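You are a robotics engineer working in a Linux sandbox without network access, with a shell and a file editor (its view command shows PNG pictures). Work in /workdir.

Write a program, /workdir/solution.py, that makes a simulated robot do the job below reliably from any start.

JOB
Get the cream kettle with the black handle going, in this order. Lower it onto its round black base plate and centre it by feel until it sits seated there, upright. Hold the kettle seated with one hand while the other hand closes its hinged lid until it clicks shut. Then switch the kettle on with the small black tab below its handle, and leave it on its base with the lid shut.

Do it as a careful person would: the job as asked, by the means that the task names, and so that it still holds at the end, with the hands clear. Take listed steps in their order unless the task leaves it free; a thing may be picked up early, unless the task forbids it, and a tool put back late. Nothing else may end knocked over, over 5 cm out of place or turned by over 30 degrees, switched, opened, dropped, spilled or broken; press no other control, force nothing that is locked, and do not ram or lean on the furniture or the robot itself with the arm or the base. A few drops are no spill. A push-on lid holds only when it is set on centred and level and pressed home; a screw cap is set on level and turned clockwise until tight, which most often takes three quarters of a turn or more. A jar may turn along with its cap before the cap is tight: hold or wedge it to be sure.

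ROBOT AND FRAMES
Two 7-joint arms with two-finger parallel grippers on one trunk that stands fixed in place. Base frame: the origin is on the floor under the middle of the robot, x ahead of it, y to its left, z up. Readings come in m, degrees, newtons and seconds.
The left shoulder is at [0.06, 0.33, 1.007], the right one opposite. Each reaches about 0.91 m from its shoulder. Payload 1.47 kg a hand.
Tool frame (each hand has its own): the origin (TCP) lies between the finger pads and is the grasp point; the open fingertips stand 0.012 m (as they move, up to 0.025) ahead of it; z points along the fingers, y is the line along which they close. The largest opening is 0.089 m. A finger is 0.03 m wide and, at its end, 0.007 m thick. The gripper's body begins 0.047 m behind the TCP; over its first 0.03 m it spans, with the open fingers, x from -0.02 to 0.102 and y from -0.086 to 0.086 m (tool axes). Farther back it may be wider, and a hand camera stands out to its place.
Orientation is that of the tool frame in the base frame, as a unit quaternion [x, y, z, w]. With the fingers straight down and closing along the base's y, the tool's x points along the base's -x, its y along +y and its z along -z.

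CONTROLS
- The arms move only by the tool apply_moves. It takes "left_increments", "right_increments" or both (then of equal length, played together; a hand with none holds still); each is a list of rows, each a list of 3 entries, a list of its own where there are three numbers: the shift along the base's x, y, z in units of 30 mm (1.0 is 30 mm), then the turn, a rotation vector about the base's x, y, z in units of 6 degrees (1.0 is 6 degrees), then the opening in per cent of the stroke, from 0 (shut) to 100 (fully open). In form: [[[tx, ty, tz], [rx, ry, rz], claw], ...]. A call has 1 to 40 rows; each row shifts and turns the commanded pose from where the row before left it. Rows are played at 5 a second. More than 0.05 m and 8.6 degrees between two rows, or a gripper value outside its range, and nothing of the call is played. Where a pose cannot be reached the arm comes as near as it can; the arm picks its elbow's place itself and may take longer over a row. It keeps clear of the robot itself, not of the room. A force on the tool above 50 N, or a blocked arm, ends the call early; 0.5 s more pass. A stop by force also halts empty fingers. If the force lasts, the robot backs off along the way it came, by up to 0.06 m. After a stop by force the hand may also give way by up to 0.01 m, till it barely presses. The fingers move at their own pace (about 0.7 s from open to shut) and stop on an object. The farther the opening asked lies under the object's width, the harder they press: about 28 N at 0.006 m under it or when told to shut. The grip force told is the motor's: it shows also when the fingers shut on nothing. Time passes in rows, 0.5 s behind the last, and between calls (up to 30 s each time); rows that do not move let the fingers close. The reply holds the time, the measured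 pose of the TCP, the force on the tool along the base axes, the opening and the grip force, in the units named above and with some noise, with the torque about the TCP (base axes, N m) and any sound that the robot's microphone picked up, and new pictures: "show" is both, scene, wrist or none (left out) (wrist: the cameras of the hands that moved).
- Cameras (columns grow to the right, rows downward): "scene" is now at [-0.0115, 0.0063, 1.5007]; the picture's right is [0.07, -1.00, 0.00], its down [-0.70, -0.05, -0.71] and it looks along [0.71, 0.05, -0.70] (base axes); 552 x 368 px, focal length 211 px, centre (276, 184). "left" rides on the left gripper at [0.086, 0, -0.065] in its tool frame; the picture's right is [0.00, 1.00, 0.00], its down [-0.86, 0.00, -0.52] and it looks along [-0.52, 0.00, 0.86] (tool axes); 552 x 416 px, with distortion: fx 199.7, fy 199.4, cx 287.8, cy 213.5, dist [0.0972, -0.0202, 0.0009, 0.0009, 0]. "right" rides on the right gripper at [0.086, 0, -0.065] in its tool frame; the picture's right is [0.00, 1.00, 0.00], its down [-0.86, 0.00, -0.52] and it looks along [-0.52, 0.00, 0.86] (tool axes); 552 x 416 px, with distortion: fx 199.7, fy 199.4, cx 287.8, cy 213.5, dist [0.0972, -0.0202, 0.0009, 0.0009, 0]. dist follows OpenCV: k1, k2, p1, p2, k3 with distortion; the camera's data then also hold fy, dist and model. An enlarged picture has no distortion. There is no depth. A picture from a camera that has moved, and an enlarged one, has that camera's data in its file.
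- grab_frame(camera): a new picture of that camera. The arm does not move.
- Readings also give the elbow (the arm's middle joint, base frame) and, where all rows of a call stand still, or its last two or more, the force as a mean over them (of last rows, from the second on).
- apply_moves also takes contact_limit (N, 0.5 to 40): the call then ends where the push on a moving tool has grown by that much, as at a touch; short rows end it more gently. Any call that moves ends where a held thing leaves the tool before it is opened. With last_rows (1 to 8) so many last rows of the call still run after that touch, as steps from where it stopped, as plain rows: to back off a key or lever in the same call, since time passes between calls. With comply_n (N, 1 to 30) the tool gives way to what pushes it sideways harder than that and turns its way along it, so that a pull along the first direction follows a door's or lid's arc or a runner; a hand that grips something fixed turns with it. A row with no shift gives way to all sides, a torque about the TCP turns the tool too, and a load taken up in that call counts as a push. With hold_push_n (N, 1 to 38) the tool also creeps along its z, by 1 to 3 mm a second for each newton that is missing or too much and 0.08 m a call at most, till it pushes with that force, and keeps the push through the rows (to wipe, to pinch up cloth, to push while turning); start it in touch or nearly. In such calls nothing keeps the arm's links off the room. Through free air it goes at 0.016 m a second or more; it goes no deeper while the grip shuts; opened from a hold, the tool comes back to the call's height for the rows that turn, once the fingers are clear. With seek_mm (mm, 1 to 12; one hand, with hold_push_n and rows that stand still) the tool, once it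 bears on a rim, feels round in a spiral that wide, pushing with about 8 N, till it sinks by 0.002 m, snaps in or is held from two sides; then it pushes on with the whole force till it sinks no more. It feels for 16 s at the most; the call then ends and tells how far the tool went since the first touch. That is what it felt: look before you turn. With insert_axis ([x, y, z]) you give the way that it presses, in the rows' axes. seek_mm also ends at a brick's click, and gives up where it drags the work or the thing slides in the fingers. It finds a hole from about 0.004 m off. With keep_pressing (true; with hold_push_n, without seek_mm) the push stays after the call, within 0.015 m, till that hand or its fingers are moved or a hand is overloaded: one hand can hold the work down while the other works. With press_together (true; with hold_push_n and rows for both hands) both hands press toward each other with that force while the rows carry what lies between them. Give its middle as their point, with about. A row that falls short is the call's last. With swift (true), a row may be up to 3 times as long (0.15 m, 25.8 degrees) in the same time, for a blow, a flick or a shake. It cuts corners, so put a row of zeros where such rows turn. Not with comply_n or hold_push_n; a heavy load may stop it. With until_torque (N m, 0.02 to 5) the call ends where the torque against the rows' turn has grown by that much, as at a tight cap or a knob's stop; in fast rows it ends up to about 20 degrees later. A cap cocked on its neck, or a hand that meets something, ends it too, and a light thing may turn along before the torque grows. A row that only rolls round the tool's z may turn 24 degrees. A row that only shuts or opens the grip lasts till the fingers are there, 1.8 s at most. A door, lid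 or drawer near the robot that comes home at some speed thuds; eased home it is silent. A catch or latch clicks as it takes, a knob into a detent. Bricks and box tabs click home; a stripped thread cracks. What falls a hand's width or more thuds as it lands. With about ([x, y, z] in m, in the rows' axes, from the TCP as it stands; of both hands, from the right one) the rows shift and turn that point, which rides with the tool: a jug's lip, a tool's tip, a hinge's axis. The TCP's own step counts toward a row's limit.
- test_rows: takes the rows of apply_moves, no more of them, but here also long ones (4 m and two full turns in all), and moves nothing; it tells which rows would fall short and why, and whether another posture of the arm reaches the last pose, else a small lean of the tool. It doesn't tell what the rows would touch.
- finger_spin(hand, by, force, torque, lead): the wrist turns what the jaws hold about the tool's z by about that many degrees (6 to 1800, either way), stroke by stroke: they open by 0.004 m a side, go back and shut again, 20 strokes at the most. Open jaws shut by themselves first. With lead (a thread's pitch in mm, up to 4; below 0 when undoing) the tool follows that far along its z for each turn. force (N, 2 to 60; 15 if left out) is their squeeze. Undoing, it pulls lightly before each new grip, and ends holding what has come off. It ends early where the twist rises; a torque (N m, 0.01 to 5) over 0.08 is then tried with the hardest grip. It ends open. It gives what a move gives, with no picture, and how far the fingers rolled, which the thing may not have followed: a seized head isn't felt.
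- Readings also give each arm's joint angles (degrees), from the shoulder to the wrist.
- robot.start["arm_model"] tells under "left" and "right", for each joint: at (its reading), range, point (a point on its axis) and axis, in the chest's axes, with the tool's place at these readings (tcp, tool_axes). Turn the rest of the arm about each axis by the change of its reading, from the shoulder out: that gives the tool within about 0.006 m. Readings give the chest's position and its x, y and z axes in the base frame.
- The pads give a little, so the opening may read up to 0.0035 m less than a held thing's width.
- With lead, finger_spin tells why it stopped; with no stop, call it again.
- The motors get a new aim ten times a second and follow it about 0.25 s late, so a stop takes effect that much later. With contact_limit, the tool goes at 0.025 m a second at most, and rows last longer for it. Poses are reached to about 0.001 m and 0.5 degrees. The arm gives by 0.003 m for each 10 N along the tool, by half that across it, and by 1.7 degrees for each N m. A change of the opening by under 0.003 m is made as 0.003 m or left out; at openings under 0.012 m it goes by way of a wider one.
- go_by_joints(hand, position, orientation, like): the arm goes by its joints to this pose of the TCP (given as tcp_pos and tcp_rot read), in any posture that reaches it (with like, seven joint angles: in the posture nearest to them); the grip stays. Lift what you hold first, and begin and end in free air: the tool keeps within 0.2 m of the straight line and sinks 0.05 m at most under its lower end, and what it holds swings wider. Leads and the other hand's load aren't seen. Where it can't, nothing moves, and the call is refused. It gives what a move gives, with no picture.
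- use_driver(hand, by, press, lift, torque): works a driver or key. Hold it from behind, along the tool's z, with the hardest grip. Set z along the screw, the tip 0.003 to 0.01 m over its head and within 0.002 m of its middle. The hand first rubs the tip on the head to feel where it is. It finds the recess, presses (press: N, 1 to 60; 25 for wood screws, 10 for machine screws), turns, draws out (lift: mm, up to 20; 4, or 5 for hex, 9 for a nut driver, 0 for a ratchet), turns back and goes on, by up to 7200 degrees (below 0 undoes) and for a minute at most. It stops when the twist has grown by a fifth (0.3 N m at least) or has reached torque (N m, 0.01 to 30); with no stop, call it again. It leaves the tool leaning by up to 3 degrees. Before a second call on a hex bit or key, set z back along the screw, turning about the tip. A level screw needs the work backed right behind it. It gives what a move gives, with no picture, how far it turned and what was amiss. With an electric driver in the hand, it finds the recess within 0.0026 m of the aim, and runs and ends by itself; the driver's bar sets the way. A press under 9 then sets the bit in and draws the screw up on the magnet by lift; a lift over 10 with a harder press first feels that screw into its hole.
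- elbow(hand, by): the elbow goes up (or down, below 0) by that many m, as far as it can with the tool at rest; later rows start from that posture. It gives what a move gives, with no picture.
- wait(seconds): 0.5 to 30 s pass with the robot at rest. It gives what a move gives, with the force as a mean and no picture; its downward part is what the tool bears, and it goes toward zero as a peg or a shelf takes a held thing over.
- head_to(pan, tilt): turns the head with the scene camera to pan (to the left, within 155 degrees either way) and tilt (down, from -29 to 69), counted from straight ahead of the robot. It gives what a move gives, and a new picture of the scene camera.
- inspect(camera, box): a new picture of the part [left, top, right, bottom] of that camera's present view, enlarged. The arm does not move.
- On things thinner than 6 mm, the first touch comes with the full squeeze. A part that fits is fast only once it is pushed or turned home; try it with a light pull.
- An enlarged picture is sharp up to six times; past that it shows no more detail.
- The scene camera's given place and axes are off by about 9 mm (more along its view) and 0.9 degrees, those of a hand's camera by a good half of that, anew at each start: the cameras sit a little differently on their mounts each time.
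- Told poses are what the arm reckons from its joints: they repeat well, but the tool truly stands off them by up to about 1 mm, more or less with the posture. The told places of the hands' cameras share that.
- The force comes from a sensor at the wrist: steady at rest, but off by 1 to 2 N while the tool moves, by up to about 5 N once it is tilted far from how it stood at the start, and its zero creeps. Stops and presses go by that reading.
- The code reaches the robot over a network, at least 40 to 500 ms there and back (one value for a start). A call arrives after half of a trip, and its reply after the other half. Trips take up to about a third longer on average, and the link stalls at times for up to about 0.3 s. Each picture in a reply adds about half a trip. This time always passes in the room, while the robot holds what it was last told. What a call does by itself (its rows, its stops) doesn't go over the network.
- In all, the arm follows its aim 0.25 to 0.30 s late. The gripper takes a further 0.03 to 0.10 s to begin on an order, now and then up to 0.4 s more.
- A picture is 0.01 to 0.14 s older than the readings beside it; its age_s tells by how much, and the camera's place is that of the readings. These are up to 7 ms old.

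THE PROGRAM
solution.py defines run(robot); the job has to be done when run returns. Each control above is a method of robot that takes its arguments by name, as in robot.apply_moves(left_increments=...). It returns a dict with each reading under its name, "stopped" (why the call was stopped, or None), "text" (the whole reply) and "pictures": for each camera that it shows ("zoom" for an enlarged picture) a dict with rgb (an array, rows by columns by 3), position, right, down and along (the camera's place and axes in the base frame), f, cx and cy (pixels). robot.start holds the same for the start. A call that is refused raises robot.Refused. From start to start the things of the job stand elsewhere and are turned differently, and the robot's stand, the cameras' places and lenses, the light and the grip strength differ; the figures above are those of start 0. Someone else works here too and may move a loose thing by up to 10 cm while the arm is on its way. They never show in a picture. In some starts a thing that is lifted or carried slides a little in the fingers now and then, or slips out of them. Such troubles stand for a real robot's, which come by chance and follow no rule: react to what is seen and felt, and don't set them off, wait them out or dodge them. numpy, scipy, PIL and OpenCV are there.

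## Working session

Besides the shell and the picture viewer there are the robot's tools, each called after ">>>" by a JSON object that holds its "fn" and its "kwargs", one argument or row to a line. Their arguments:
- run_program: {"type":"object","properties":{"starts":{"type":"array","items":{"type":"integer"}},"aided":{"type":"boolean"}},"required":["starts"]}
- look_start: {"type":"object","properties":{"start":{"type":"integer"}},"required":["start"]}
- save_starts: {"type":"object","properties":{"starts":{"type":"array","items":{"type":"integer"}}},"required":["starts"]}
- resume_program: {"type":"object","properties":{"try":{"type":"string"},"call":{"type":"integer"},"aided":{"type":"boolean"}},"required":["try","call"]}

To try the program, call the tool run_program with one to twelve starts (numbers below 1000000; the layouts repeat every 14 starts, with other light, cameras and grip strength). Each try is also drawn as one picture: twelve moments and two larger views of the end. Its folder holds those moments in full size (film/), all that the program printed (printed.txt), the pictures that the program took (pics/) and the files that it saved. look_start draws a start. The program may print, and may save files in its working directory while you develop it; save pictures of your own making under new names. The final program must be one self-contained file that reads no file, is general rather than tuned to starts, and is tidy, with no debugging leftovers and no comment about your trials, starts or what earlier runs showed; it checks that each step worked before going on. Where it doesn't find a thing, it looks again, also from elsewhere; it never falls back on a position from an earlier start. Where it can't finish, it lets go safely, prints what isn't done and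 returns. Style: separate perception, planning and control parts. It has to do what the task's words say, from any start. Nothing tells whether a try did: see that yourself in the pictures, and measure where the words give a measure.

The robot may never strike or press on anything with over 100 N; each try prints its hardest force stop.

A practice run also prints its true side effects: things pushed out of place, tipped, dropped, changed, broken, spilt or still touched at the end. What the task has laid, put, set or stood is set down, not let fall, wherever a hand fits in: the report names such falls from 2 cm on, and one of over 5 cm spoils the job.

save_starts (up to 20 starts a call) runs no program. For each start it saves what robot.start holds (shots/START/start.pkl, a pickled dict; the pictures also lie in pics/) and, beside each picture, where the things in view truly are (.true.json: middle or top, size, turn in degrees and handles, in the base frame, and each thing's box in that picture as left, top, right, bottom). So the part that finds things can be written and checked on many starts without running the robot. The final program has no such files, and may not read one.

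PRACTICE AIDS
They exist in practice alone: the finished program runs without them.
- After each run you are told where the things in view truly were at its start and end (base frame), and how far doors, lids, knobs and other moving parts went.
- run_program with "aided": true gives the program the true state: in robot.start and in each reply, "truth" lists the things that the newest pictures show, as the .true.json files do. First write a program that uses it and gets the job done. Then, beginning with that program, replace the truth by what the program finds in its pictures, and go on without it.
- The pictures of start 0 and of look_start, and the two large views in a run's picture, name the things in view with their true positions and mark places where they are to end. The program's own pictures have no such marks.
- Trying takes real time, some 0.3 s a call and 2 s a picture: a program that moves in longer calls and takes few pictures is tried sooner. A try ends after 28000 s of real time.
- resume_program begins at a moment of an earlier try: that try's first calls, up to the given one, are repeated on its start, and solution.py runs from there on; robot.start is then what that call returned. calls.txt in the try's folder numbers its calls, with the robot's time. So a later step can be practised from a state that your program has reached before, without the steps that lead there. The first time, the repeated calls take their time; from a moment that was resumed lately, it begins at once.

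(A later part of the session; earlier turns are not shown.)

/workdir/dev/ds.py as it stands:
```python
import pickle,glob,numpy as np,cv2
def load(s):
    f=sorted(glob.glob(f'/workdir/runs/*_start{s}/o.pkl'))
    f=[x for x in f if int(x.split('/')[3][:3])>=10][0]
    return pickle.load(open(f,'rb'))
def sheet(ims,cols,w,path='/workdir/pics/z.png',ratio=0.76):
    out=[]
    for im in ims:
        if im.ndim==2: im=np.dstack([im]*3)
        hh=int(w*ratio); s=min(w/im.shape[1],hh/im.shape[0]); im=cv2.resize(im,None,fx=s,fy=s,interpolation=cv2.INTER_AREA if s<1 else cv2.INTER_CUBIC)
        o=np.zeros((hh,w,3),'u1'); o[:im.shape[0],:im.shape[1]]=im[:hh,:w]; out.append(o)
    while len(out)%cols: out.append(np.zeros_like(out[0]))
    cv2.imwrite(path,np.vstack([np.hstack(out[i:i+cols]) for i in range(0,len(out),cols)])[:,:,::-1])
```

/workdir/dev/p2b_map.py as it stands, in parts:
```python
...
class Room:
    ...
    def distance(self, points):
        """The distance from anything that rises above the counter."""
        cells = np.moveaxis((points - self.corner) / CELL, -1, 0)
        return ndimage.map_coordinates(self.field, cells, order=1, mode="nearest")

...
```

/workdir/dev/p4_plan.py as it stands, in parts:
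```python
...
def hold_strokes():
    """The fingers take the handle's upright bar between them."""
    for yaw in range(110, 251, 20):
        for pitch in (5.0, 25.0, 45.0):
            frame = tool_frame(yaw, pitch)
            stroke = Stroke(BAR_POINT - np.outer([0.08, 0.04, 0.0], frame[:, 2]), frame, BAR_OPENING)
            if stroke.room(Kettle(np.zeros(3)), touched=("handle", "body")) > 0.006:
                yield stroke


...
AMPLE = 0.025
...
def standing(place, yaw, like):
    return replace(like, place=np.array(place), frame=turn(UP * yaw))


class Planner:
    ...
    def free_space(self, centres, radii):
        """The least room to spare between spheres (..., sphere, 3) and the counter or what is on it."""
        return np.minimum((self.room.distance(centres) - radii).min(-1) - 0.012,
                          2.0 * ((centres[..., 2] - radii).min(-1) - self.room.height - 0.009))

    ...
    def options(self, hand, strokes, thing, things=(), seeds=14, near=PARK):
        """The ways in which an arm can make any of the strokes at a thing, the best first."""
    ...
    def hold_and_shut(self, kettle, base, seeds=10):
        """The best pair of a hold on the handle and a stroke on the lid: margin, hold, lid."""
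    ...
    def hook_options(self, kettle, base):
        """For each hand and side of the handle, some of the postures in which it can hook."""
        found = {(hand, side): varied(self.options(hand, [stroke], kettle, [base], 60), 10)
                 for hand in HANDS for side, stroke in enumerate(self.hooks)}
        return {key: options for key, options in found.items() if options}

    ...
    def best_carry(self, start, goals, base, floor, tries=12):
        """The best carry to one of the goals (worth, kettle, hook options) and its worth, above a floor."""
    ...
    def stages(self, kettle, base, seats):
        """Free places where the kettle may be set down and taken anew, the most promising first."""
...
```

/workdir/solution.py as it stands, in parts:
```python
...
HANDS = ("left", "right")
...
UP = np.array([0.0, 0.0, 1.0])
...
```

View /workdir/pics/z.png

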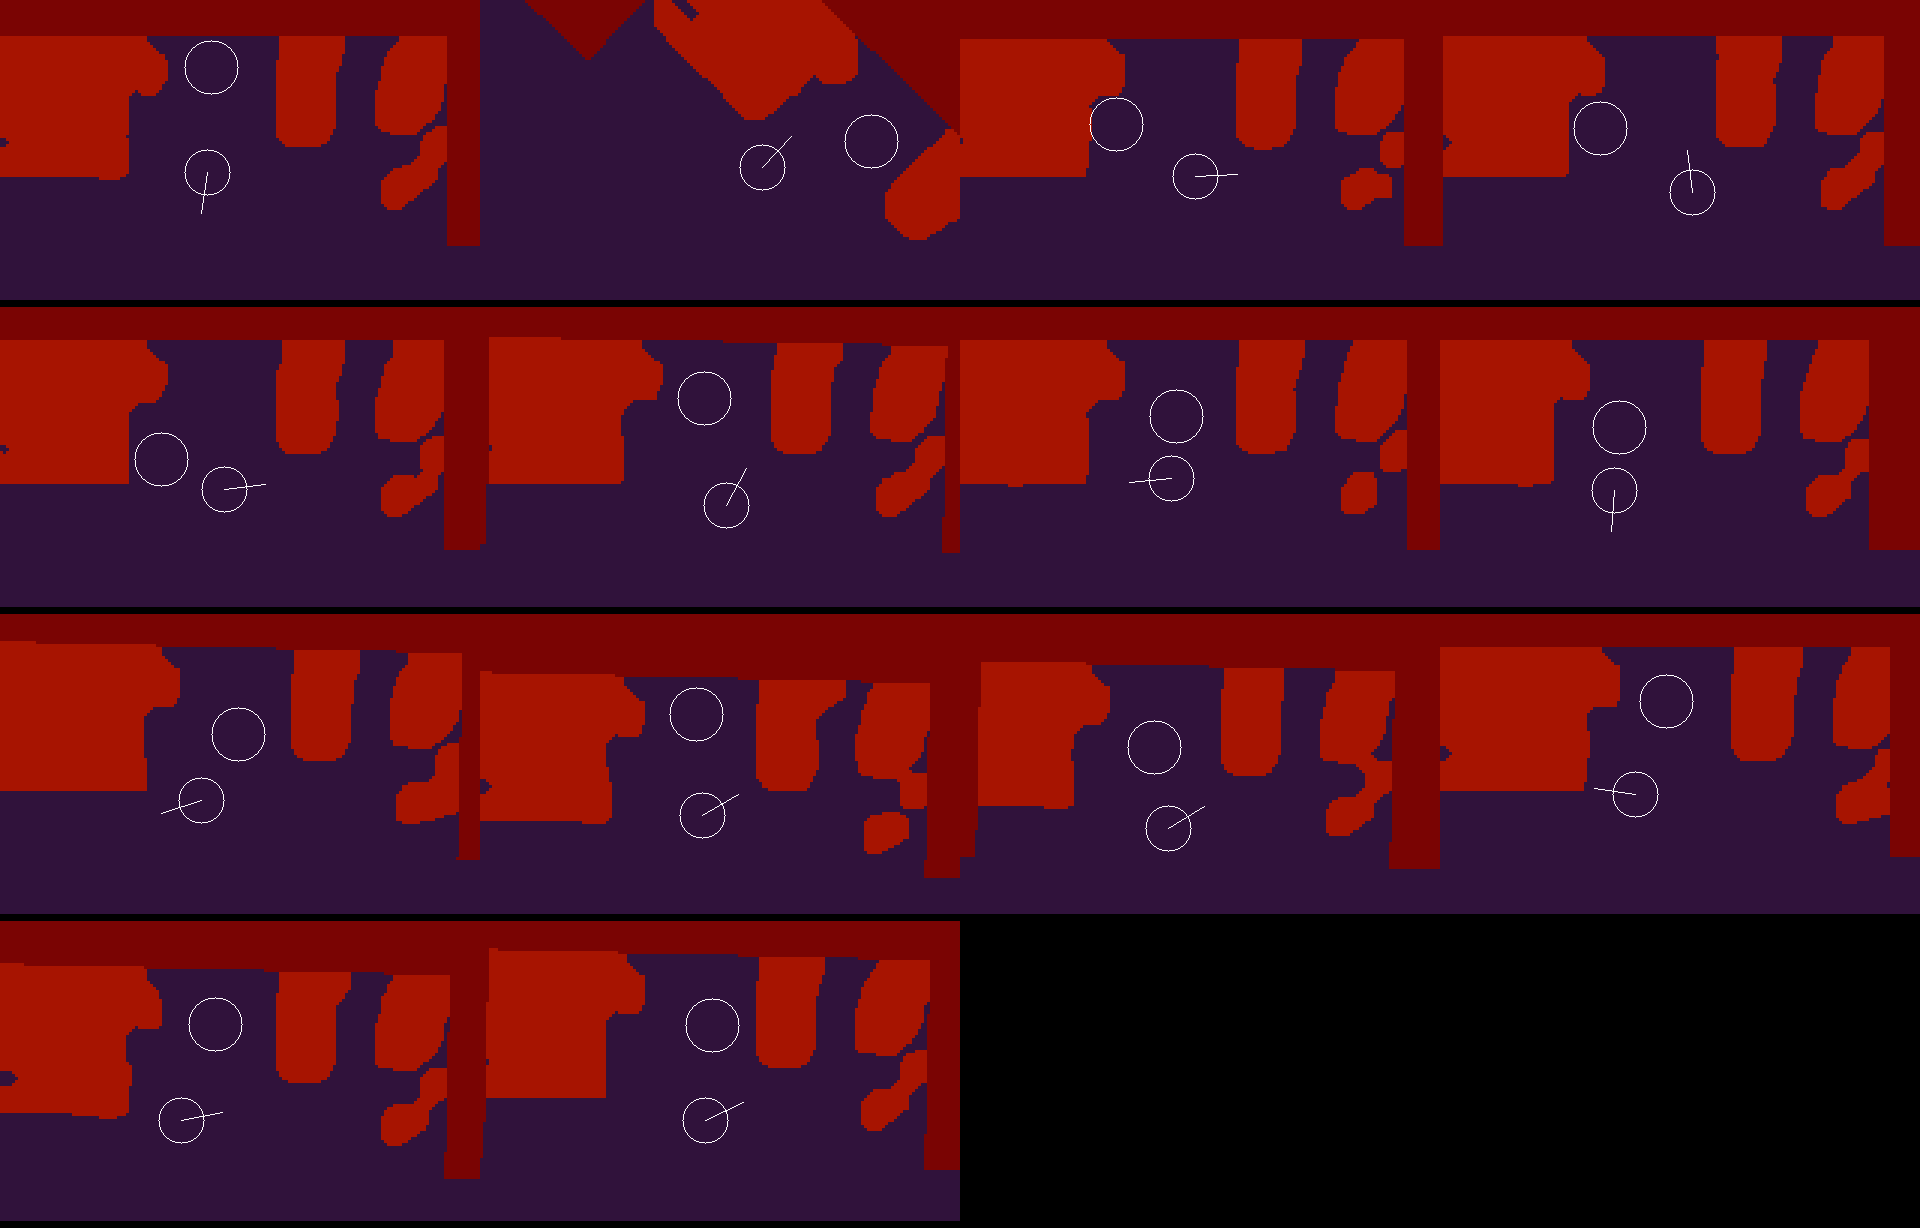

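```bash
cd /workdir/dev; python3 - <<'E'
s=open('p4_plan.py').read()
s=s.replace("(self.room.distance(centres) - radii).min(-1) - 0.012","(self.room.distance(centres) - radii).min(-1) - 0.004")
s=s.replace("BAR_POINT - np.outer([0.08, 0.04, 0.0], frame[:, 2])","BAR_POINT - np.outer([0.07, 0.04, 0.005], frame[:, 2])")
s=s.replace("for yaw in range(110, 251, 20):\n        for pitch in (5.0, 25.0, 45.0):","for yaw in range(105, 256, 15):\n        for pitch in (0.0, 12.0, 28.0, 45.0):")
open('p4_plan.py','w').write(s)
E
cat > t16.py <<'E'
exec(open('dl.py').read())
room,K,B,arms,m=pickle.load(open(f'/tmp/room1.pkl','rb')); P=Planner(arms,room)
def mm(o): return round(o[0].margin*1000) if o else '-'
for yaw in range(84,150,6):
    k=standing(B.place+UP*0.017,yaw,K)
    print(yaw,{a[0]+str(b):mm(o) for (a,b),o in P.hook_options(k,B).items()},'hold',[mm(P.options(h,P.holds,k,[B],40)) for h in HANDS],'lid',[mm(P.options(h,P.lids,k,[],20)) for h in HANDS],'sw',[mm(P.options(h,P.switches,replace(k,lid=0.),[B],20)) for h in HANDS],round(P.hold_and_shut(k,B)[0]*1000))
room,K,B,arms,m=pickle.load(open(f'/tmp/room11.pkl','rb')); P=Planner(arms,room)
seats=list(P.seats(K,B)); H=P.hook_options(K,B)
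for k,o in H.items(): print(k,[(x.postures[0].round().tolist(),round(x.margin*1000)) for x in o])
for b,st,hooks in P.stages(K,B,seats)[:14]:
    print(round(b*1000),st.place,round(st.yaw),{a[0]+str(b):mm(o) for (a,b),o in hooks.items()},round(1000*P.best_carry(K,[(AMPLE,st,hooks)],B,-1)[0]),round(1000*P.best_carry(st,seats,B,-1,5)[0]))
E
python3 t16.py
```

```text
84 {'r1': 7} hold ['-', 25] lid ['-', 25] sw ['-', '-'] 0
90 {'r1': 16} hold ['-', 25] lid ['-', 25] sw ['-', '-'] 0
96 {'r1': 24} hold [25, 25] lid ['-', 25] sw ['-', '-'] 25
102 {'r1': 24} hold [25, 25] lid ['-', 25] sw ['-', '-'] 25
108 {} hold [25, 25] lid ['-', 25] sw ['-', 20] 25
114 {} hold [25, 25] lid ['-', 25] sw ['-', 20] 25
120 {} hold [25, 25] lid ['-', 25] sw ['-', 20] 25
126 {} hold [25, 25] lid ['-', 25] sw ['-', 20] 25
132 {} hold [25, 25] lid ['-', 25] sw ['-', 20] 25
138 {} hold [25, 25] lid ['-', 25] sw ['-', 20] 25
144 {} hold [25, 25] lid ['-', 25] sw ['-', 20] 25
('right', 1) [([68.0, 48.0, 13.0, 81.0, -100.0, 93.0, 38.0], 25), ([55.0, 52.0, 34.0, 82.0, -114.0, 103.0, 35.0], 25)]
24 [ 0.48 -0.06  0.86] -160 {'l0': 25, 'r0': 25, 'r1': 25} -1000 24
23 [ 0.48 -0.06  0.86] 180 {'l0': 25, 'r0': 25, 'r1': 25} -1000 23
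23 [0.48 0.03 0.86] -160 {'l0': 25, 'r0': 25, 'r1': 25} -1000 24
23 [0.48 0.03 0.86] 180 {'l0': 25, 'r1': 25} -1000 23
22 [0.48 0.12 0.86] 180 {'l0': 25, 'l1': 25, 'r1': 25} -1000 23
18 [0.48 0.12 0.86] -160 {'l0': 20, 'r1': 25} -1000 19
```

```bash
cd /workdir/dev; wc -l p*.py; cat p0_head.py p3_arm.py p4_plan.py
```

```text
   55 p0_head.py
  152 p1_view.py
  300 p2_things.py
   75 p2b_map.py
  123 p3_arm.py
  369 p4_plan.py
  111 p5_body.py
 1185 total
"""Seat a kettle on its base, shut its lid and switch it on, with a two-armed robot.

The kettle is too heavy to be held level by a pinch on its handle, so it is carried with both
fingers spread inside the handle's loop. Units are metres, degrees and newtons, in the base frame.
"""
import math
from copy import copy
from dataclasses import dataclass, field, replace

import cv2
import numpy as np
from scipy import ndimage
from scipy.optimize import least_squares
from scipy.sparse.csgraph import dijkstra
from scipy.spatial.distance import cdist
from scipy.spatial.transform import Rotation

HANDS = ("left", "right")
OTHER = {"left": "right", "right": "left"}
OUTWARD = {"left": 1.0, "right": -1.0}
UP = np.array([0.0, 0.0, 1.0])


class Trouble(Exception):
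    """A step did not work out."""


def heading(angle):
    """The level unit vector at that angle from the base's x."""
    return np.array([math.cos(math.radians(angle)), math.sin(math.radians(angle)), 0.0])


def bearing(vector):
    return math.degrees(math.atan2(vector[1], vector[0]))


def wrap(angle):
    return (angle + 180.0) % 360.0 - 180.0


def turn(vector):
    """The rotation matrix of a rotation vector in degrees."""
    return Rotation.from_rotvec(vector, degrees=True).as_matrix()


def turn_between(start, end):
    return Rotation.from_matrix(end @ start.T).as_rotvec(degrees=True)


def tool_frame(yaw, pitch, roll=0.0):
    """Fingers toward yaw and pitch degrees below level; the camera is on top at no roll."""
    ahead, tilt = heading(yaw), math.radians(pitch)
    z = ahead * math.cos(tilt) - UP * math.sin(tilt)
    x = ahead * math.sin(tilt) + UP * math.cos(tilt)
    return np.column_stack([x, np.cross(z, x), z]) @ turn(UP * roll)


# ======================================================================================
# Planning: the arms
# ======================================================================================

# Spheres (link, forward, outward, up, radius) round the upright arm, from its shoulder.
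ARM_SPHERES = np.array([
    (0, 0.0, 0.0, -0.13, 0.06), (1, 0.0, 0.0, -0.02, 0.095),
    (2, 0.0, 0.0, 0.09, 0.08), (2, 0.0, 0.0, 0.17, 0.055),
    (3, 0.02, 0.0, 0.24, 0.07), (3, 0.052, 0.0, 0.293, 0.085),
    (4, 0.0, 0.0, 0.35, 0.075), (4, -0.025, 0.0, 0.42, 0.06), (4, -0.025, 0.0, 0.47, 0.05),
    (5, -0.025, 0.0, 0.52, 0.048), (5, -0.025, 0.035, 0.57, 0.048), (5, -0.025, 0.05, 0.635, 0.046),
    (6, -0.025, -0.005, 0.635, 0.055), (6, -0.065, 0.0, 0.635, 0.055), (6, -0.101, 0.0, 0.63, 0.055),
    (6, -0.101, 0.0, 0.68, 0.046)])
# Spheres (x, y, z, radius) round the gripper's body and camera, in the tool frame.
GRIPPER_SPHERES = np.array([
    (0.0, 0.0, -0.175, 0.052), (0.0, 0.018, -0.13, 0.041), (0.0, -0.018, -0.13, 0.041),
    (0.004, 0.024, -0.097, 0.035), (0.004, -0.024, -0.097, 0.035), (0.003, 0.0, -0.07, 0.026),
    (0.003, 0.032, -0.07, 0.026), (0.003, -0.032, -0.07, 0.026), (-0.038, 0.0, -0.102, 0.025),
    (0.06, 0.0, -0.108, 0.018), (0.092, 0.0, -0.08, 0.027)])
FULL_OPENING = 0.089
FINGER_SPHERES = 6


def hand_spheres(opening):
    """The spheres round a hand at that opening; the last FINGER_SPHERES are the fingers."""
    half, back = opening / 2, 0.013 * (opening / FULL_OPENING) ** 2
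    knuckles = [(0.0, side * (0.04 + 0.7 * half), -0.046 - 0.45 * half, 0.015) for side in (1, -1)]
    fingers = [(0.0, side * (half + aside), ahead - back, radius) for side in (1, -1)
               for aside, ahead, radius in ((0.016, -0.032, 0.017), (0.003, -0.012, 0.014),
                                            (0.0, 0.011, 0.014))]
    return np.vstack([GRIPPER_SPHERES, knuckles, fingers])


class Arm:
    """The kinematics of one arm, for many postures at a time."""

    def __init__(self, start, hand):
        model = start["arm_model"][hand]
        chest, origin = np.array(start["chest axes"]).T, np.array(start["chest position"])
        self.hand = hand
        self.low, self.high = np.array(model["range"]).T
        self.points = np.array(model["point"]) @ chest.T + origin
        self.axes = np.array(model["axis"]) @ chest.T
        self.axes /= np.linalg.norm(self.axes, axis=1, keepdims=True)
        self.tcp = chest @ np.array(model["tcp"]) + origin
        self.tool = Rotation.from_matrix(chest @ np.array(model["tool_axes"]).T).as_matrix()
        tcp, tool, points, axes, _ = self.forward(-np.array(model["at"]))
        self.tcp, self.tool, self.points, self.axes = tcp[0], tool[0], points[0], axes[0]
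        self.shoulder = self.points[1]
        self.centres = self.shoulder + ARM_SPHERES[:, 1:4] * [1.0, OUTWARD[hand], 1.0]

    def forward(self, postures):
        """The tool's place and axes, each joint's point and axis, and each link's motion."""
        angles = np.radians(np.atleast_2d(postures))[:, :, None, None]
        frame, shift = np.tile(np.eye(3), (len(angles), 1, 1)), np.zeros((len(angles), 3))
        points, axes, links = [], [], [(frame, shift)]
        for joint, (point, axis) in enumerate(zip(self.points, self.axes)):
            points.append(frame @ point + shift)
            axes.append(frame @ axis)
            cross = np.cross(np.eye(3), axis)
            angle = angles[:, joint]
            frame = frame @ (np.eye(3) + np.sin(angle) * cross + (1 - np.cos(angle)) * (cross @ cross))
            shift = points[-1] - frame @ point
            links.append((frame, shift))
        return frame @ self.tcp + shift, frame @ self.tool, np.stack(points, 1), np.stack(axes, 1), links

    def pose(self, posture):
        place, frame = self.forward(posture)[:2]
        return place[0], frame[0]

    def solve(self, postures, place, frame, steps):
        """Moves the postures to the pose by the least joint motion, as the robot itself does.

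        Returns them and how far each still is from the pose."""
        postures = np.array(np.atleast_2d(postures), float)
        for step in range(steps + 1):
            tcp, tool, points, axes, _ = self.forward(postures)
            twist = Rotation.from_matrix(frame @ tool.transpose(0, 2, 1)).as_rotvec()
            error = np.concatenate([place - tcp, 0.3 * twist], 1)
            miss = np.linalg.norm(error, axis=1)
            if step == steps or miss.max() < 2e-4:
                return postures, miss
            columns = np.concatenate([np.cross(axes, tcp[:, None] - points), 0.3 * axes], 2)
            gram = columns.transpose(0, 2, 1) @ columns + 2e-4 * np.eye(6)
            change = (columns @ np.linalg.solve(gram, error[..., None]))[..., 0]
            change *= 0.4 / np.maximum(0.4, np.abs(change).max(1, keepdims=True))
            postures = np.clip(postures + np.degrees(change), self.low, self.high)

    def follow(self, postures, places, frames):
        """The postures (path, step, joint) along paths of tool poses, and the worst miss on each."""
        track, worst = [], 0.0
        for step in range(places.shape[1]):
            postures, miss = self.solve(postures, places[:, step], frames[:, step], 3)
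            track.append(postures)
            worst = np.maximum(worst, miss)
        return np.stack(track, 1), worst

    def guesses(self, wrists, random):
        """For each place of the wrist, an elbow-up posture to start solving from."""
        facing = -OUTWARD[self.hand] * np.degrees(np.arctan2(*(wrists - self.shoulder).T[1::-1]))
        postures = random.uniform(-1, 1, (len(wrists), 7)) * [50, 40, 70, 50, 170, 50, 170]
        postures[:, 0] += facing
        return postures + [0, 10, 0, 80, 0, 50, 0]

    def leeway(self, postures):
        """How far each posture is from a joint's end stop or a stretched elbow."""
        stops = np.minimum(postures - self.low, self.high - postures).min(1)
        return np.min([stops, postures[:, 3] - 23.0, 135.0 - np.abs(postures[:, [0, 2]]).max(1)], axis=0)

    def spheres(self, postures, opening):
        """Centres (posture, sphere, 3) and radii of the spheres round the arm and its hand."""
        tcp, tool, _, _, links = self.forward(postures)
        hand = hand_spheres(opening)
        arm = [links[int(link)][0] @ centre + links[int(link)][1]
               for link, centre in zip(ARM_SPHERES[:, 0], self.centres)]
        held = tcp[:, None] + hand[:, :3] @ tool.transpose(0, 2, 1)
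        return np.concatenate([np.stack(arm, 1), held], 1), np.r_[ARM_SPHERES[:, 4], hand[:, 3]]

    def balls(self, posture, opening):
        centres, radii = self.spheres(posture, opening)
        return Balls(centres[0], radii)


# ======================================================================================
# Planning: what a hand can do at the kettle
# ======================================================================================

HOOK_POINT, HOOK_DEPTH, HOOK_OPENING, HOOK_ROLL = np.array([0.092, 0.0, 0.111]), 0.008, 0.036, 5.0
BAR_POINT, BAR_OPENING = np.array([0.1243, 0.0, 0.11]), 0.05
TAB_POINT = 0.113 * heading(TAB_BEARING) + 0.026 * UP
CARRY_HEIGHT = 0.036
KETTLE_SPHERES = np.array([(0.0, 0.0, 0.04, 0.08), (0.0, 0.0, 0.11, 0.074), (-0.012, 0.0, 0.18, 0.07),
                           (0.05, 0.0, 0.26, 0.06), (*TAB_POINT, 0.018)])


@dataclass(frozen=True)
class Stroke:
    """Places, in a thing's frame, that the tool passes at one orientation; the first is in free air."""
    places: np.ndarray
    frame: np.ndarray
    opening: float

    def on(self, thing):
        return thing.point(self.places), thing.frame @ self.frame

    def room(self, kettle, steps=slice(None), touched=()):
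        """The hand's least distance from a kettle at the origin; the fingers may meet touched parts."""
        hand = hand_spheres(self.opening)
        centres = self.places[steps, None] + hand[:, :3] @ self.frame.T
        gaps = kettle.distance(centres)
        gaps[:, -FINGER_SPHERES:] = kettle.distance(centres[:, -FINGER_SPHERES:], touched)
        return (gaps - hand[:, 3]).min()


def pressing_corner(frame):
    """From the TCP to the lowest edge of the shut fingertips."""
    return frame @ [-0.014 * np.clip(3.0 * frame[2, 0], -1.0, 1.0), 0.0, 0.024]


def hook_strokes():
    """Level fingers, one above the other, go sideways into the handle's loop."""
    for side in (1.0, -1.0):
        frame = np.column_stack([heading(0.0), np.cross(side * SIDEWAYS, heading(0.0)), side * SIDEWAYS])
        places = HOOK_POINT + np.outer([-0.065, -0.03, HOOK_DEPTH], side * SIDEWAYS)
        yield Stroke(places, frame, FULL_OPENING)


def hold_strokes():
    """The fingers take the handle's upright bar between them."""
    for yaw in range(105, 256, 15):
        for pitch in (0.0, 12.0, 28.0, 45.0):
            frame = tool_frame(yaw, pitch)
            stroke = Stroke(BAR_POINT - np.outer([0.07, 0.04, 0.005], frame[:, 2]), frame, BAR_OPENING)
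            if stroke.room(Kettle(np.zeros(3)), touched=("handle", "body")) > 0.006:
                yield stroke


def lid_strokes():
    """Shut fingers come behind the open lid's knob and follow it down."""
    angles = (LID_OPEN, 70.0, 55.0, 40.0, 25.0, 12.0)
    knob = [lid_point(angle, KNOB_ALONG, KNOB_ABOVE + 0.003) for angle in angles]
    behind = lid_point(LID_OPEN, KNOB_ALONG, KNOB_ABOVE + 0.025)
    for yaw in range(60, 301, 20):
        for pitch, roll in ((20.0, 0.0), (40.0, 0.0), (60.0, 0.0), (85.0, 0.0), (60.0, 180.0), (85.0, 180.0)):
            frame = tool_frame(yaw, pitch, roll)
            tips = np.array([behind + 0.04 * UP - 0.04 * frame[:, 2], behind, *knob])
            stroke = Stroke(tips - pressing_corner(frame), frame, 0.0)
            lids = [Kettle(np.zeros(3), lid=angle) for angle in angles]
            if (stroke.room(lids[0], slice(0, 2)) > 0.003
                    and all(stroke.room(lid, slice(i + 2, i + 3), ("lid",)) > 0.008 for i, lid in enumerate(lids))):
                yield stroke


def knob_strokes():
    """Shut fingers come down on the knob of a lid that has fallen to."""
    knob = lid_point(12.0, KNOB_ALONG, KNOB_ABOVE + 0.003)
    for yaw in range(0, 360, 30):
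        for pitch in (20.0, 50.0, 80.0):
            frame = tool_frame(yaw, pitch)
            yield Stroke(knob + np.outer([0.05, 0.0], UP) - pressing_corner(frame), frame, 0.0)


def switch_strokes():
    """Shut fingers come down on the tab."""
    for aside in range(-100, 101, 20):
        for pitch, roll in ((30.0, 0.0), (50.0, 0.0), (70.0, 0.0), (88.0, 0.0), (70.0, 180.0), (88.0, 180.0)):
            frame = tool_frame(TAB_BEARING + 180.0 + aside, pitch, roll)
            start = 0.04 * UP - 0.04 * frame[:, 2] + 0.02 * heading(TAB_BEARING)
            tips = TAB_POINT + np.array([start, 0.014 * UP, -0.008 * UP])
            stroke = Stroke(tips - pressing_corner(frame), frame, 0.0)
            if stroke.room(Kettle(np.zeros(3), lid=0.0), touched=("tab",)) > 0.007:
                yield stroke


def watch_strokes():
    """Poses from which a hand's camera sees what stands at the origin."""
    for yaw in range(0, 360, 20):
        for pitch, distance in ((25.0, 0.28), (45.0, 0.3), (45.0, 0.4), (65.0, 0.42)):
            for roll in (0.0, 180.0):
                frame = tool_frame(yaw, pitch, roll)
                yield Stroke((0.06 * UP - distance * frame[:, 2])[None], frame, FULL_OPENING)


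# ======================================================================================
# Planning: postures, routes and the order of the job
# ======================================================================================

PARK = np.array([0.0, -35.0, 0.0, 75.0, 0.0, 110.0, -135.0])
MAST = Balls(np.array([(-0.07, 0.0, z) for z in np.arange(0.9, 1.6, 0.08)]), np.full(9, 0.1))
AMPLE = 0.025


@dataclass(frozen=True)
class Option:
    """One arm's way to make a stroke, and the room that it leaves to spare."""
    hand: str
    stroke: Stroke
    postures: np.ndarray
    margin: float


@dataclass(frozen=True)
class Carry:
    """A way to hook the kettle, carry it through these poses and leave it at the last."""
    hook: Option
    poses: list
    margin: float


def varied(options, count):
    """The first so many options whose postures differ clearly."""
    kept = []
    for option in options:
        if len(kept) < count and all(np.abs(option.postures[0] - k.postures[0]).max() > 18.0 for k in kept):
            kept.append(option)
    return kept


def standing(place, yaw, like):
    return replace(like, place=np.array(place), frame=turn(UP * yaw))


class Planner:

    def __init__(self, arms, room):
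        self.arms, self.room = arms, room
        self.random = np.random.default_rng(0)
        self.hooks, self.holds = list(hook_strokes()), list(hold_strokes())
        self.lids, self.knobs = list(lid_strokes()), list(knob_strokes())
        self.switches, self.watches = list(switch_strokes()), list(watch_strokes())

    def free_space(self, centres, radii):
        """The least room to spare between spheres (..., sphere, 3) and the counter or what is on it."""
        return np.minimum((self.room.distance(centres) - radii).min(-1) - 0.004,
                          2.0 * ((centres[..., 2] - radii).min(-1) - self.room.height - 0.009))

    def margins(self, hand, postures, opening, things=(), touched=None):
        """The room to spare in each posture; the hand itself may be close to the touched thing."""
        arm, links, count = self.arms[hand], ARM_SPHERES[:, 0], len(ARM_SPHERES)
        shape, postures = postures.shape[:-1], postures.reshape(-1, 7)
        centres, radii = arm.spheres(postures, opening)
        near, far = np.flatnonzero(links <= 2), np.r_[np.flatnonzero(links >= 6), count:len(radii)]
        own = np.linalg.norm(centres[:, near, None] - centres[:, None, far], axis=3)
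        spare = [(own - radii[near, None] - radii[far]).min((1, 2)), 0.002 * (arm.leeway(postures) - 3.0),
                 self.free_space(centres[:, 2:], radii[2:])]
        for thing in (MAST, *things):
            gap = 0.015 if isinstance(thing, Balls) else 0.0
            spare.append((thing.distance(centres[:, 2:]) - radii[2:]).min(1) - gap)
        if touched is not None:
            spare.append((touched.distance(centres[:, 2:count]) - radii[2:count]).min(1) - 0.005)
        return np.min(spare, axis=0).reshape(shape)

    def options(self, hand, strokes, thing, things=(), seeds=14, near=PARK):
        """The ways in which an arm can make any of the strokes at a thing, the best first."""
        arm, opening, usable = self.arms[hand], strokes[0].opening, []
        spheres = hand_spheres(opening)
        for stroke in strokes:
            places, frame = stroke.on(thing)
            if (np.linalg.norm(places - 0.247 * frame[:, 2] - arm.shoulder, axis=1).max() < 0.71
                    and self.free_space(places[:, None] + spheres[:, :3] @ frame.T, spheres[:, 3]).min() > 0):
                usable += [stroke] * seeds
        if not usable:
            return []
        places, frames = map(np.array, zip(*(stroke.on(thing) for stroke in usable)))
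        postures = arm.guesses(places[:, 0] - 0.247 * frames[:, :, 2], self.random)
        postures, miss = arm.solve(postures, places[:, 0], frames, 22)
        solved = np.flatnonzero((miss < 1e-3) & (arm.leeway(postures) > 3.0))
        if not len(solved):
            return []
        frames = np.repeat(frames[solved, None], places.shape[1], 1)
        tracks, miss = arm.follow(postures[solved], places[solved], frames)
        margins = self.margins(hand, tracks, opening, things, thing).min(1)
        order = np.argsort(2e-5 * np.abs(tracks[:, 0] - near).sum(1) - np.minimum(margins, AMPLE))
        return [Option(hand, usable[solved[i]], tracks[i], min(margins[i], AMPLE))
                for i in order if miss[i] < 1e-3 and margins[i] > 0]

    def best_option(self, strokes, thing, things, **how):
        found = [option for hand in HANDS for option in self.options(hand, strokes, thing, things, **how)[:1]]
        return max(found, key=lambda option: option.margin, default=None)

    def hold_and_shut(self, kettle, base, seeds=10):
        """The best pair of a hold on the handle and a stroke on the lid: margin, hold, lid."""
        best = (0.0, None, None)
        for holder in HANDS:
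            holds = self.options(holder, self.holds, kettle, [base], seeds)
            strokes = self.lids if kettle.lid else self.knobs
            lids = self.options(OTHER[holder], strokes, kettle, [], seeds)[:120] if holds else []
            if not lids:
                continue
            centres, radii = self.arms[OTHER[holder]].spheres(np.vstack([o.postures[::2] for o in lids]), 0.0)
            for hold in varied(holds, 30):
                gaps = self.arms[holder].balls(hold.postures[-1], BAR_OPENING).distance(centres) - radii
                margins = np.minimum(gaps.reshape(len(lids), -1).min(1) - 0.015, [o.margin for o in lids])
                margin = min(hold.margin, margins.max())
                if margin > best[0] + 0.001:
                    best = (margin, hold, lids[margins.argmax()])
        return best

    def ending(self, kettle, base):
        """The room to spare for shutting the lid and switching on, with the kettle standing so."""
        switch = self.best_option(self.switches, replace(kettle, lid=0.0), [base], seeds=10)
        return min(switch.margin, self.hold_and_shut(kettle, base)[0]) if switch else 0.0

    def hook_options(self, kettle, base):
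        """For each hand and side of the handle, some of the postures in which it can hook."""
        found = {(hand, side): varied(self.options(hand, [stroke], kettle, [base], 60), 10)
                 for hand in HANDS for side, stroke in enumerate(self.hooks)}
        return {key: options for key, options in found.items() if options}

    def carry(self, hooks, start, goal, base, turning, things=(), detours=24):
        """The best way to bring the kettle to the goal with one of these hooks, turning it so far."""
        hand, stroke = hooks[0].hand, hooks[0].stroke
        share = np.r_[0.5, self.random.uniform(0.0, 1.0, detours)][:, None]
        ends = np.array([[*start.place[:2], 0.0], [*goal.place[:2], 1.0]])
        vias = ends[0] + share * (ends[1] - ends[0])
        vias[1:] += self.random.normal(0.0, 1.0, (detours, 3)) * [0.06, 0.06, 0.3]
        paths = np.concatenate([np.linspace(ends[0], vias, 9), np.linspace(vias, ends[1], 9)[1:]]).swapaxes(0, 1)
        yaws = start.yaw + turning * np.clip(paths[..., 2], 0.0, 1.0)
        frames = turn(yaws.reshape(-1, 1) * UP).reshape(*yaws.shape, 3, 3)
        paths[..., 2] = self.room.height + CARRY_HEIGHT
        centres = paths[:, :, None] + KETTLE_SPHERES[:, :3] @ frames.swapaxes(2, 3)
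        spare = (self.room.distance(centres) - KETTLE_SPHERES[:, 3]).min((1, 2))
        way_out = standing(goal.place, start.yaw + turning, goal)
        places = np.concatenate([paths + frames @ stroke.places[-1],
                                 np.tile(way_out.point(stroke.places[::-1]), (len(paths), 1, 1))], 1)
        tools = np.concatenate([frames, np.repeat(frames[:, -1:], len(stroke.places), 1)], 1) @ stroke.frame
        which, path = np.divmod(np.arange(len(hooks) * len(paths)), len(paths))
        tracks, miss = self.arms[hand].follow(np.array([o.postures[-1] for o in hooks])[which],
                                              places[path], tools[path])
        margins = np.min([self.margins(hand, tracks, FULL_OPENING, [base, *things]).min(1), spare[path],
                          np.array([o.margin for o in hooks])[which], np.where(miss < 1e-3, AMPLE, -1.0)], axis=0)
        lengths = np.linalg.norm(np.diff(paths, axis=1), axis=2).sum(1)
        best = np.argmax(margins - 0.01 * lengths[path])
        poses = [standing(place, yaw, start) for place, yaw in zip(paths[path[best]], yaws[path[best]])]
        return Carry(hooks[which[best]], poses + [way_out], margins[best])

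    def best_carry(self, start, goals, base, floor, tries=12):
        """The best carry to one of the goals (worth, kettle, hook options) and its worth, above a floor."""
        hooks, candidates, best = self.hook_options(start, base), [], (floor, None)
        for worth, goal, leaving in goals:
            short = wrap(goal.yaw - start.yaw)
            for key in set(hooks) & set(leaving):
                for turning in (short, short - math.copysign(360.0, short)):
                    bound = min(worth, hooks[key][0].margin, leaving[key][0].margin)
                    if abs(turning) < 240.0:
                        candidates.append((bound, 2e-5 * abs(turning), key, goal, turning))
        for bound, toll, key, goal, turning in sorted(candidates, key=lambda c: (c[1] - c[0], c[2]))[:tries]:
            if bound - toll > best[0]:
                carry = self.carry(hooks[key], start, goal, base, turning)
                best = max(best, (min(bound, carry.margin) - toll, carry), key=lambda item: item[0])
        return best

    def seats(self, kettle, base):
        """The ways in which the kettle may stand on its base so that the job can be finished."""
        for yaw in range(0, 360, 12):
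            seated = standing(base.place + UP * BASE_FLOOR, yaw, kettle)
            leaving = self.hook_options(seated, base)
            worth = self.ending(seated, base) if leaving else 0.0
            if worth > 0:
                yield worth, seated, leaving

    def stages(self, kettle, base, seats):
        """Free places where the kettle may be set down and taken anew, the most promising first."""
        places = level_grid((0.3, 0.8), (-0.6, 0.6), 0.03, self.room.height).reshape(-1, 3)
        places = places[(self.room.bare_around(places) > 0.09) & (base.distance(places) > 0.1)]
        rating = np.minimum(self.room.distance(places + 0.1 * UP), 0.3) - 0.3 * cdist(places, [kettle.place])[:, 0]
        chosen, found = [], []
        for place in places[np.argsort(-rating)]:
            if len(chosen) < 5 and all(np.linalg.norm(place - other) > 0.08 for other in chosen):
                chosen.append(place)
        taking, leaving = self.hook_options(kettle, base), {key for *_, hooks in seats for key in hooks}
        for place in chosen:
            for yaw in range(0, 360, 20):
                stage = standing(place, yaw, kettle)
                hooks = self.hook_options(stage, base)
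                bound = min(max([hooks[key][0].margin for key in hooks if key in keys], default=0.0)
                            for keys in (taking, leaving))
                turning = abs(wrap(yaw - kettle.yaw)) + min(abs(wrap(yaw - seat.yaw)) for _, seat, _ in seats)
                if bound > 0:
                    found.append((bound - 2e-5 * turning + self.random.uniform(0.0, 0.002), stage, hooks))
        return sorted(found, key=lambda item: -item[0])

    def next_carry(self, kettle, base, seats):
        """Straight onto the base where there is room for that; else to a place for a new grip."""
        if not seats:
            raise Trouble("the arms have no room to work at the base")
        worth, carry = self.best_carry(kettle, seats, base, -0.005, 30)
        if worth < 0.006:
            worth += 0.005
            for bound, stage, hooks in self.stages(kettle, base, seats)[:40]:
                first = self.best_carry(kettle, [(AMPLE, stage, hooks)], base, worth)
                if first[1] is not None:
                    onward = self.best_carry(stage, seats, base, worth, 5)
                    if onward[1] is not None:
                        worth, carry = min(first[0], onward[0]), first[1]
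                if worth > 0.017:
                    break
        if carry is None or carry.margin <= 0:
            raise Trouble("the arms have no room to bring the kettle to its base")
        return carry

    def watch(self, hand, thing, things, near):
        """A posture in which a hand's camera has a clear view of a thing."""
        def sight(option):
            places, frame = option.stroke.on(thing)
            eye = places[0] + frame @ [0.086, 0.0, -0.065]
            points = thing.edges(eye)[0]
            seen = ~np.any([other.hides(points, eye) for other in things], axis=0)
            return np.sum(seen) / np.linalg.norm(eye - thing.place) ** 0.5

        upright = Thing(thing.place)
        options = [o for o in self.options(hand, self.watches, replace(thing, frame=upright.frame), [thing, *things], 6, near)
                   if o.margin >= AMPLE]
        thing = replace(thing, frame=upright.frame)
        return max(options[:25], key=sight).postures[0] if options else None

    def route(self, hand, start, goal, opening, things):
        """Postures from start to goal, between which the arm can go straight by its joints."""
        arm, ends = self.arms[hand], np.array([start, goal], float)
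        at_ends = self.margins(hand, ends, opening, things)
        places, frames = arm.forward(ends)[:2]
        shifts = self.random.normal(0.0, 0.06, (40, 2, 3)) + 0.1 * UP - 0.06 * frames[:, :, 2]
        raised = arm.solve(np.tile(ends, (40, 1)), (places + shifts).reshape(-1, 3), np.tile(frames, (40, 1, 1)), 6)[0]
        mixed = self.random.dirichlet([0.7] * 3, 260) @ np.vstack([ends, PARK])
        nodes = np.vstack([PARK, raised, mixed + self.random.normal(0.0, 22.0, mixed.shape)])
        nodes = np.vstack([ends, nodes[self.margins(hand, nodes, opening, things) > AMPLE]])
        weights = np.array([1.0, 1.0, 0.7, 0.7, 0.4, 0.4, 0.25])
        lengths, passed = cdist(nodes * weights, nodes * weights) + 5.0, set()

        def passable(a, b):
            way = np.linspace(nodes[a], nodes[b], int(lengths[a, b] / 1.5))
            from_ends = cdist(way * weights, ends * weights)
            needed = np.minimum(0.02, (at_ends - 0.004 + 0.001 * from_ends).min(1))
            return np.all(self.margins(hand, way, opening, things) > needed)

        for _ in range(700):
            before = dijkstra(lengths, indices=1, return_predecessors=True)[1]
            if before[0] < 0:
                break
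            chain = [0]
            while chain[-1] != 1:
                chain.append(before[chain[-1]])
            for a, b in zip(chain, chain[1:]):
                if (a, b) not in passed and not passable(a, b):
                    lengths[a, b] = lengths[b, a] = 0.0
                    break
                passed.add((a, b))
            else:
                return nodes[chain]
        raise Trouble(f"the {hand} arm has no free way")
```

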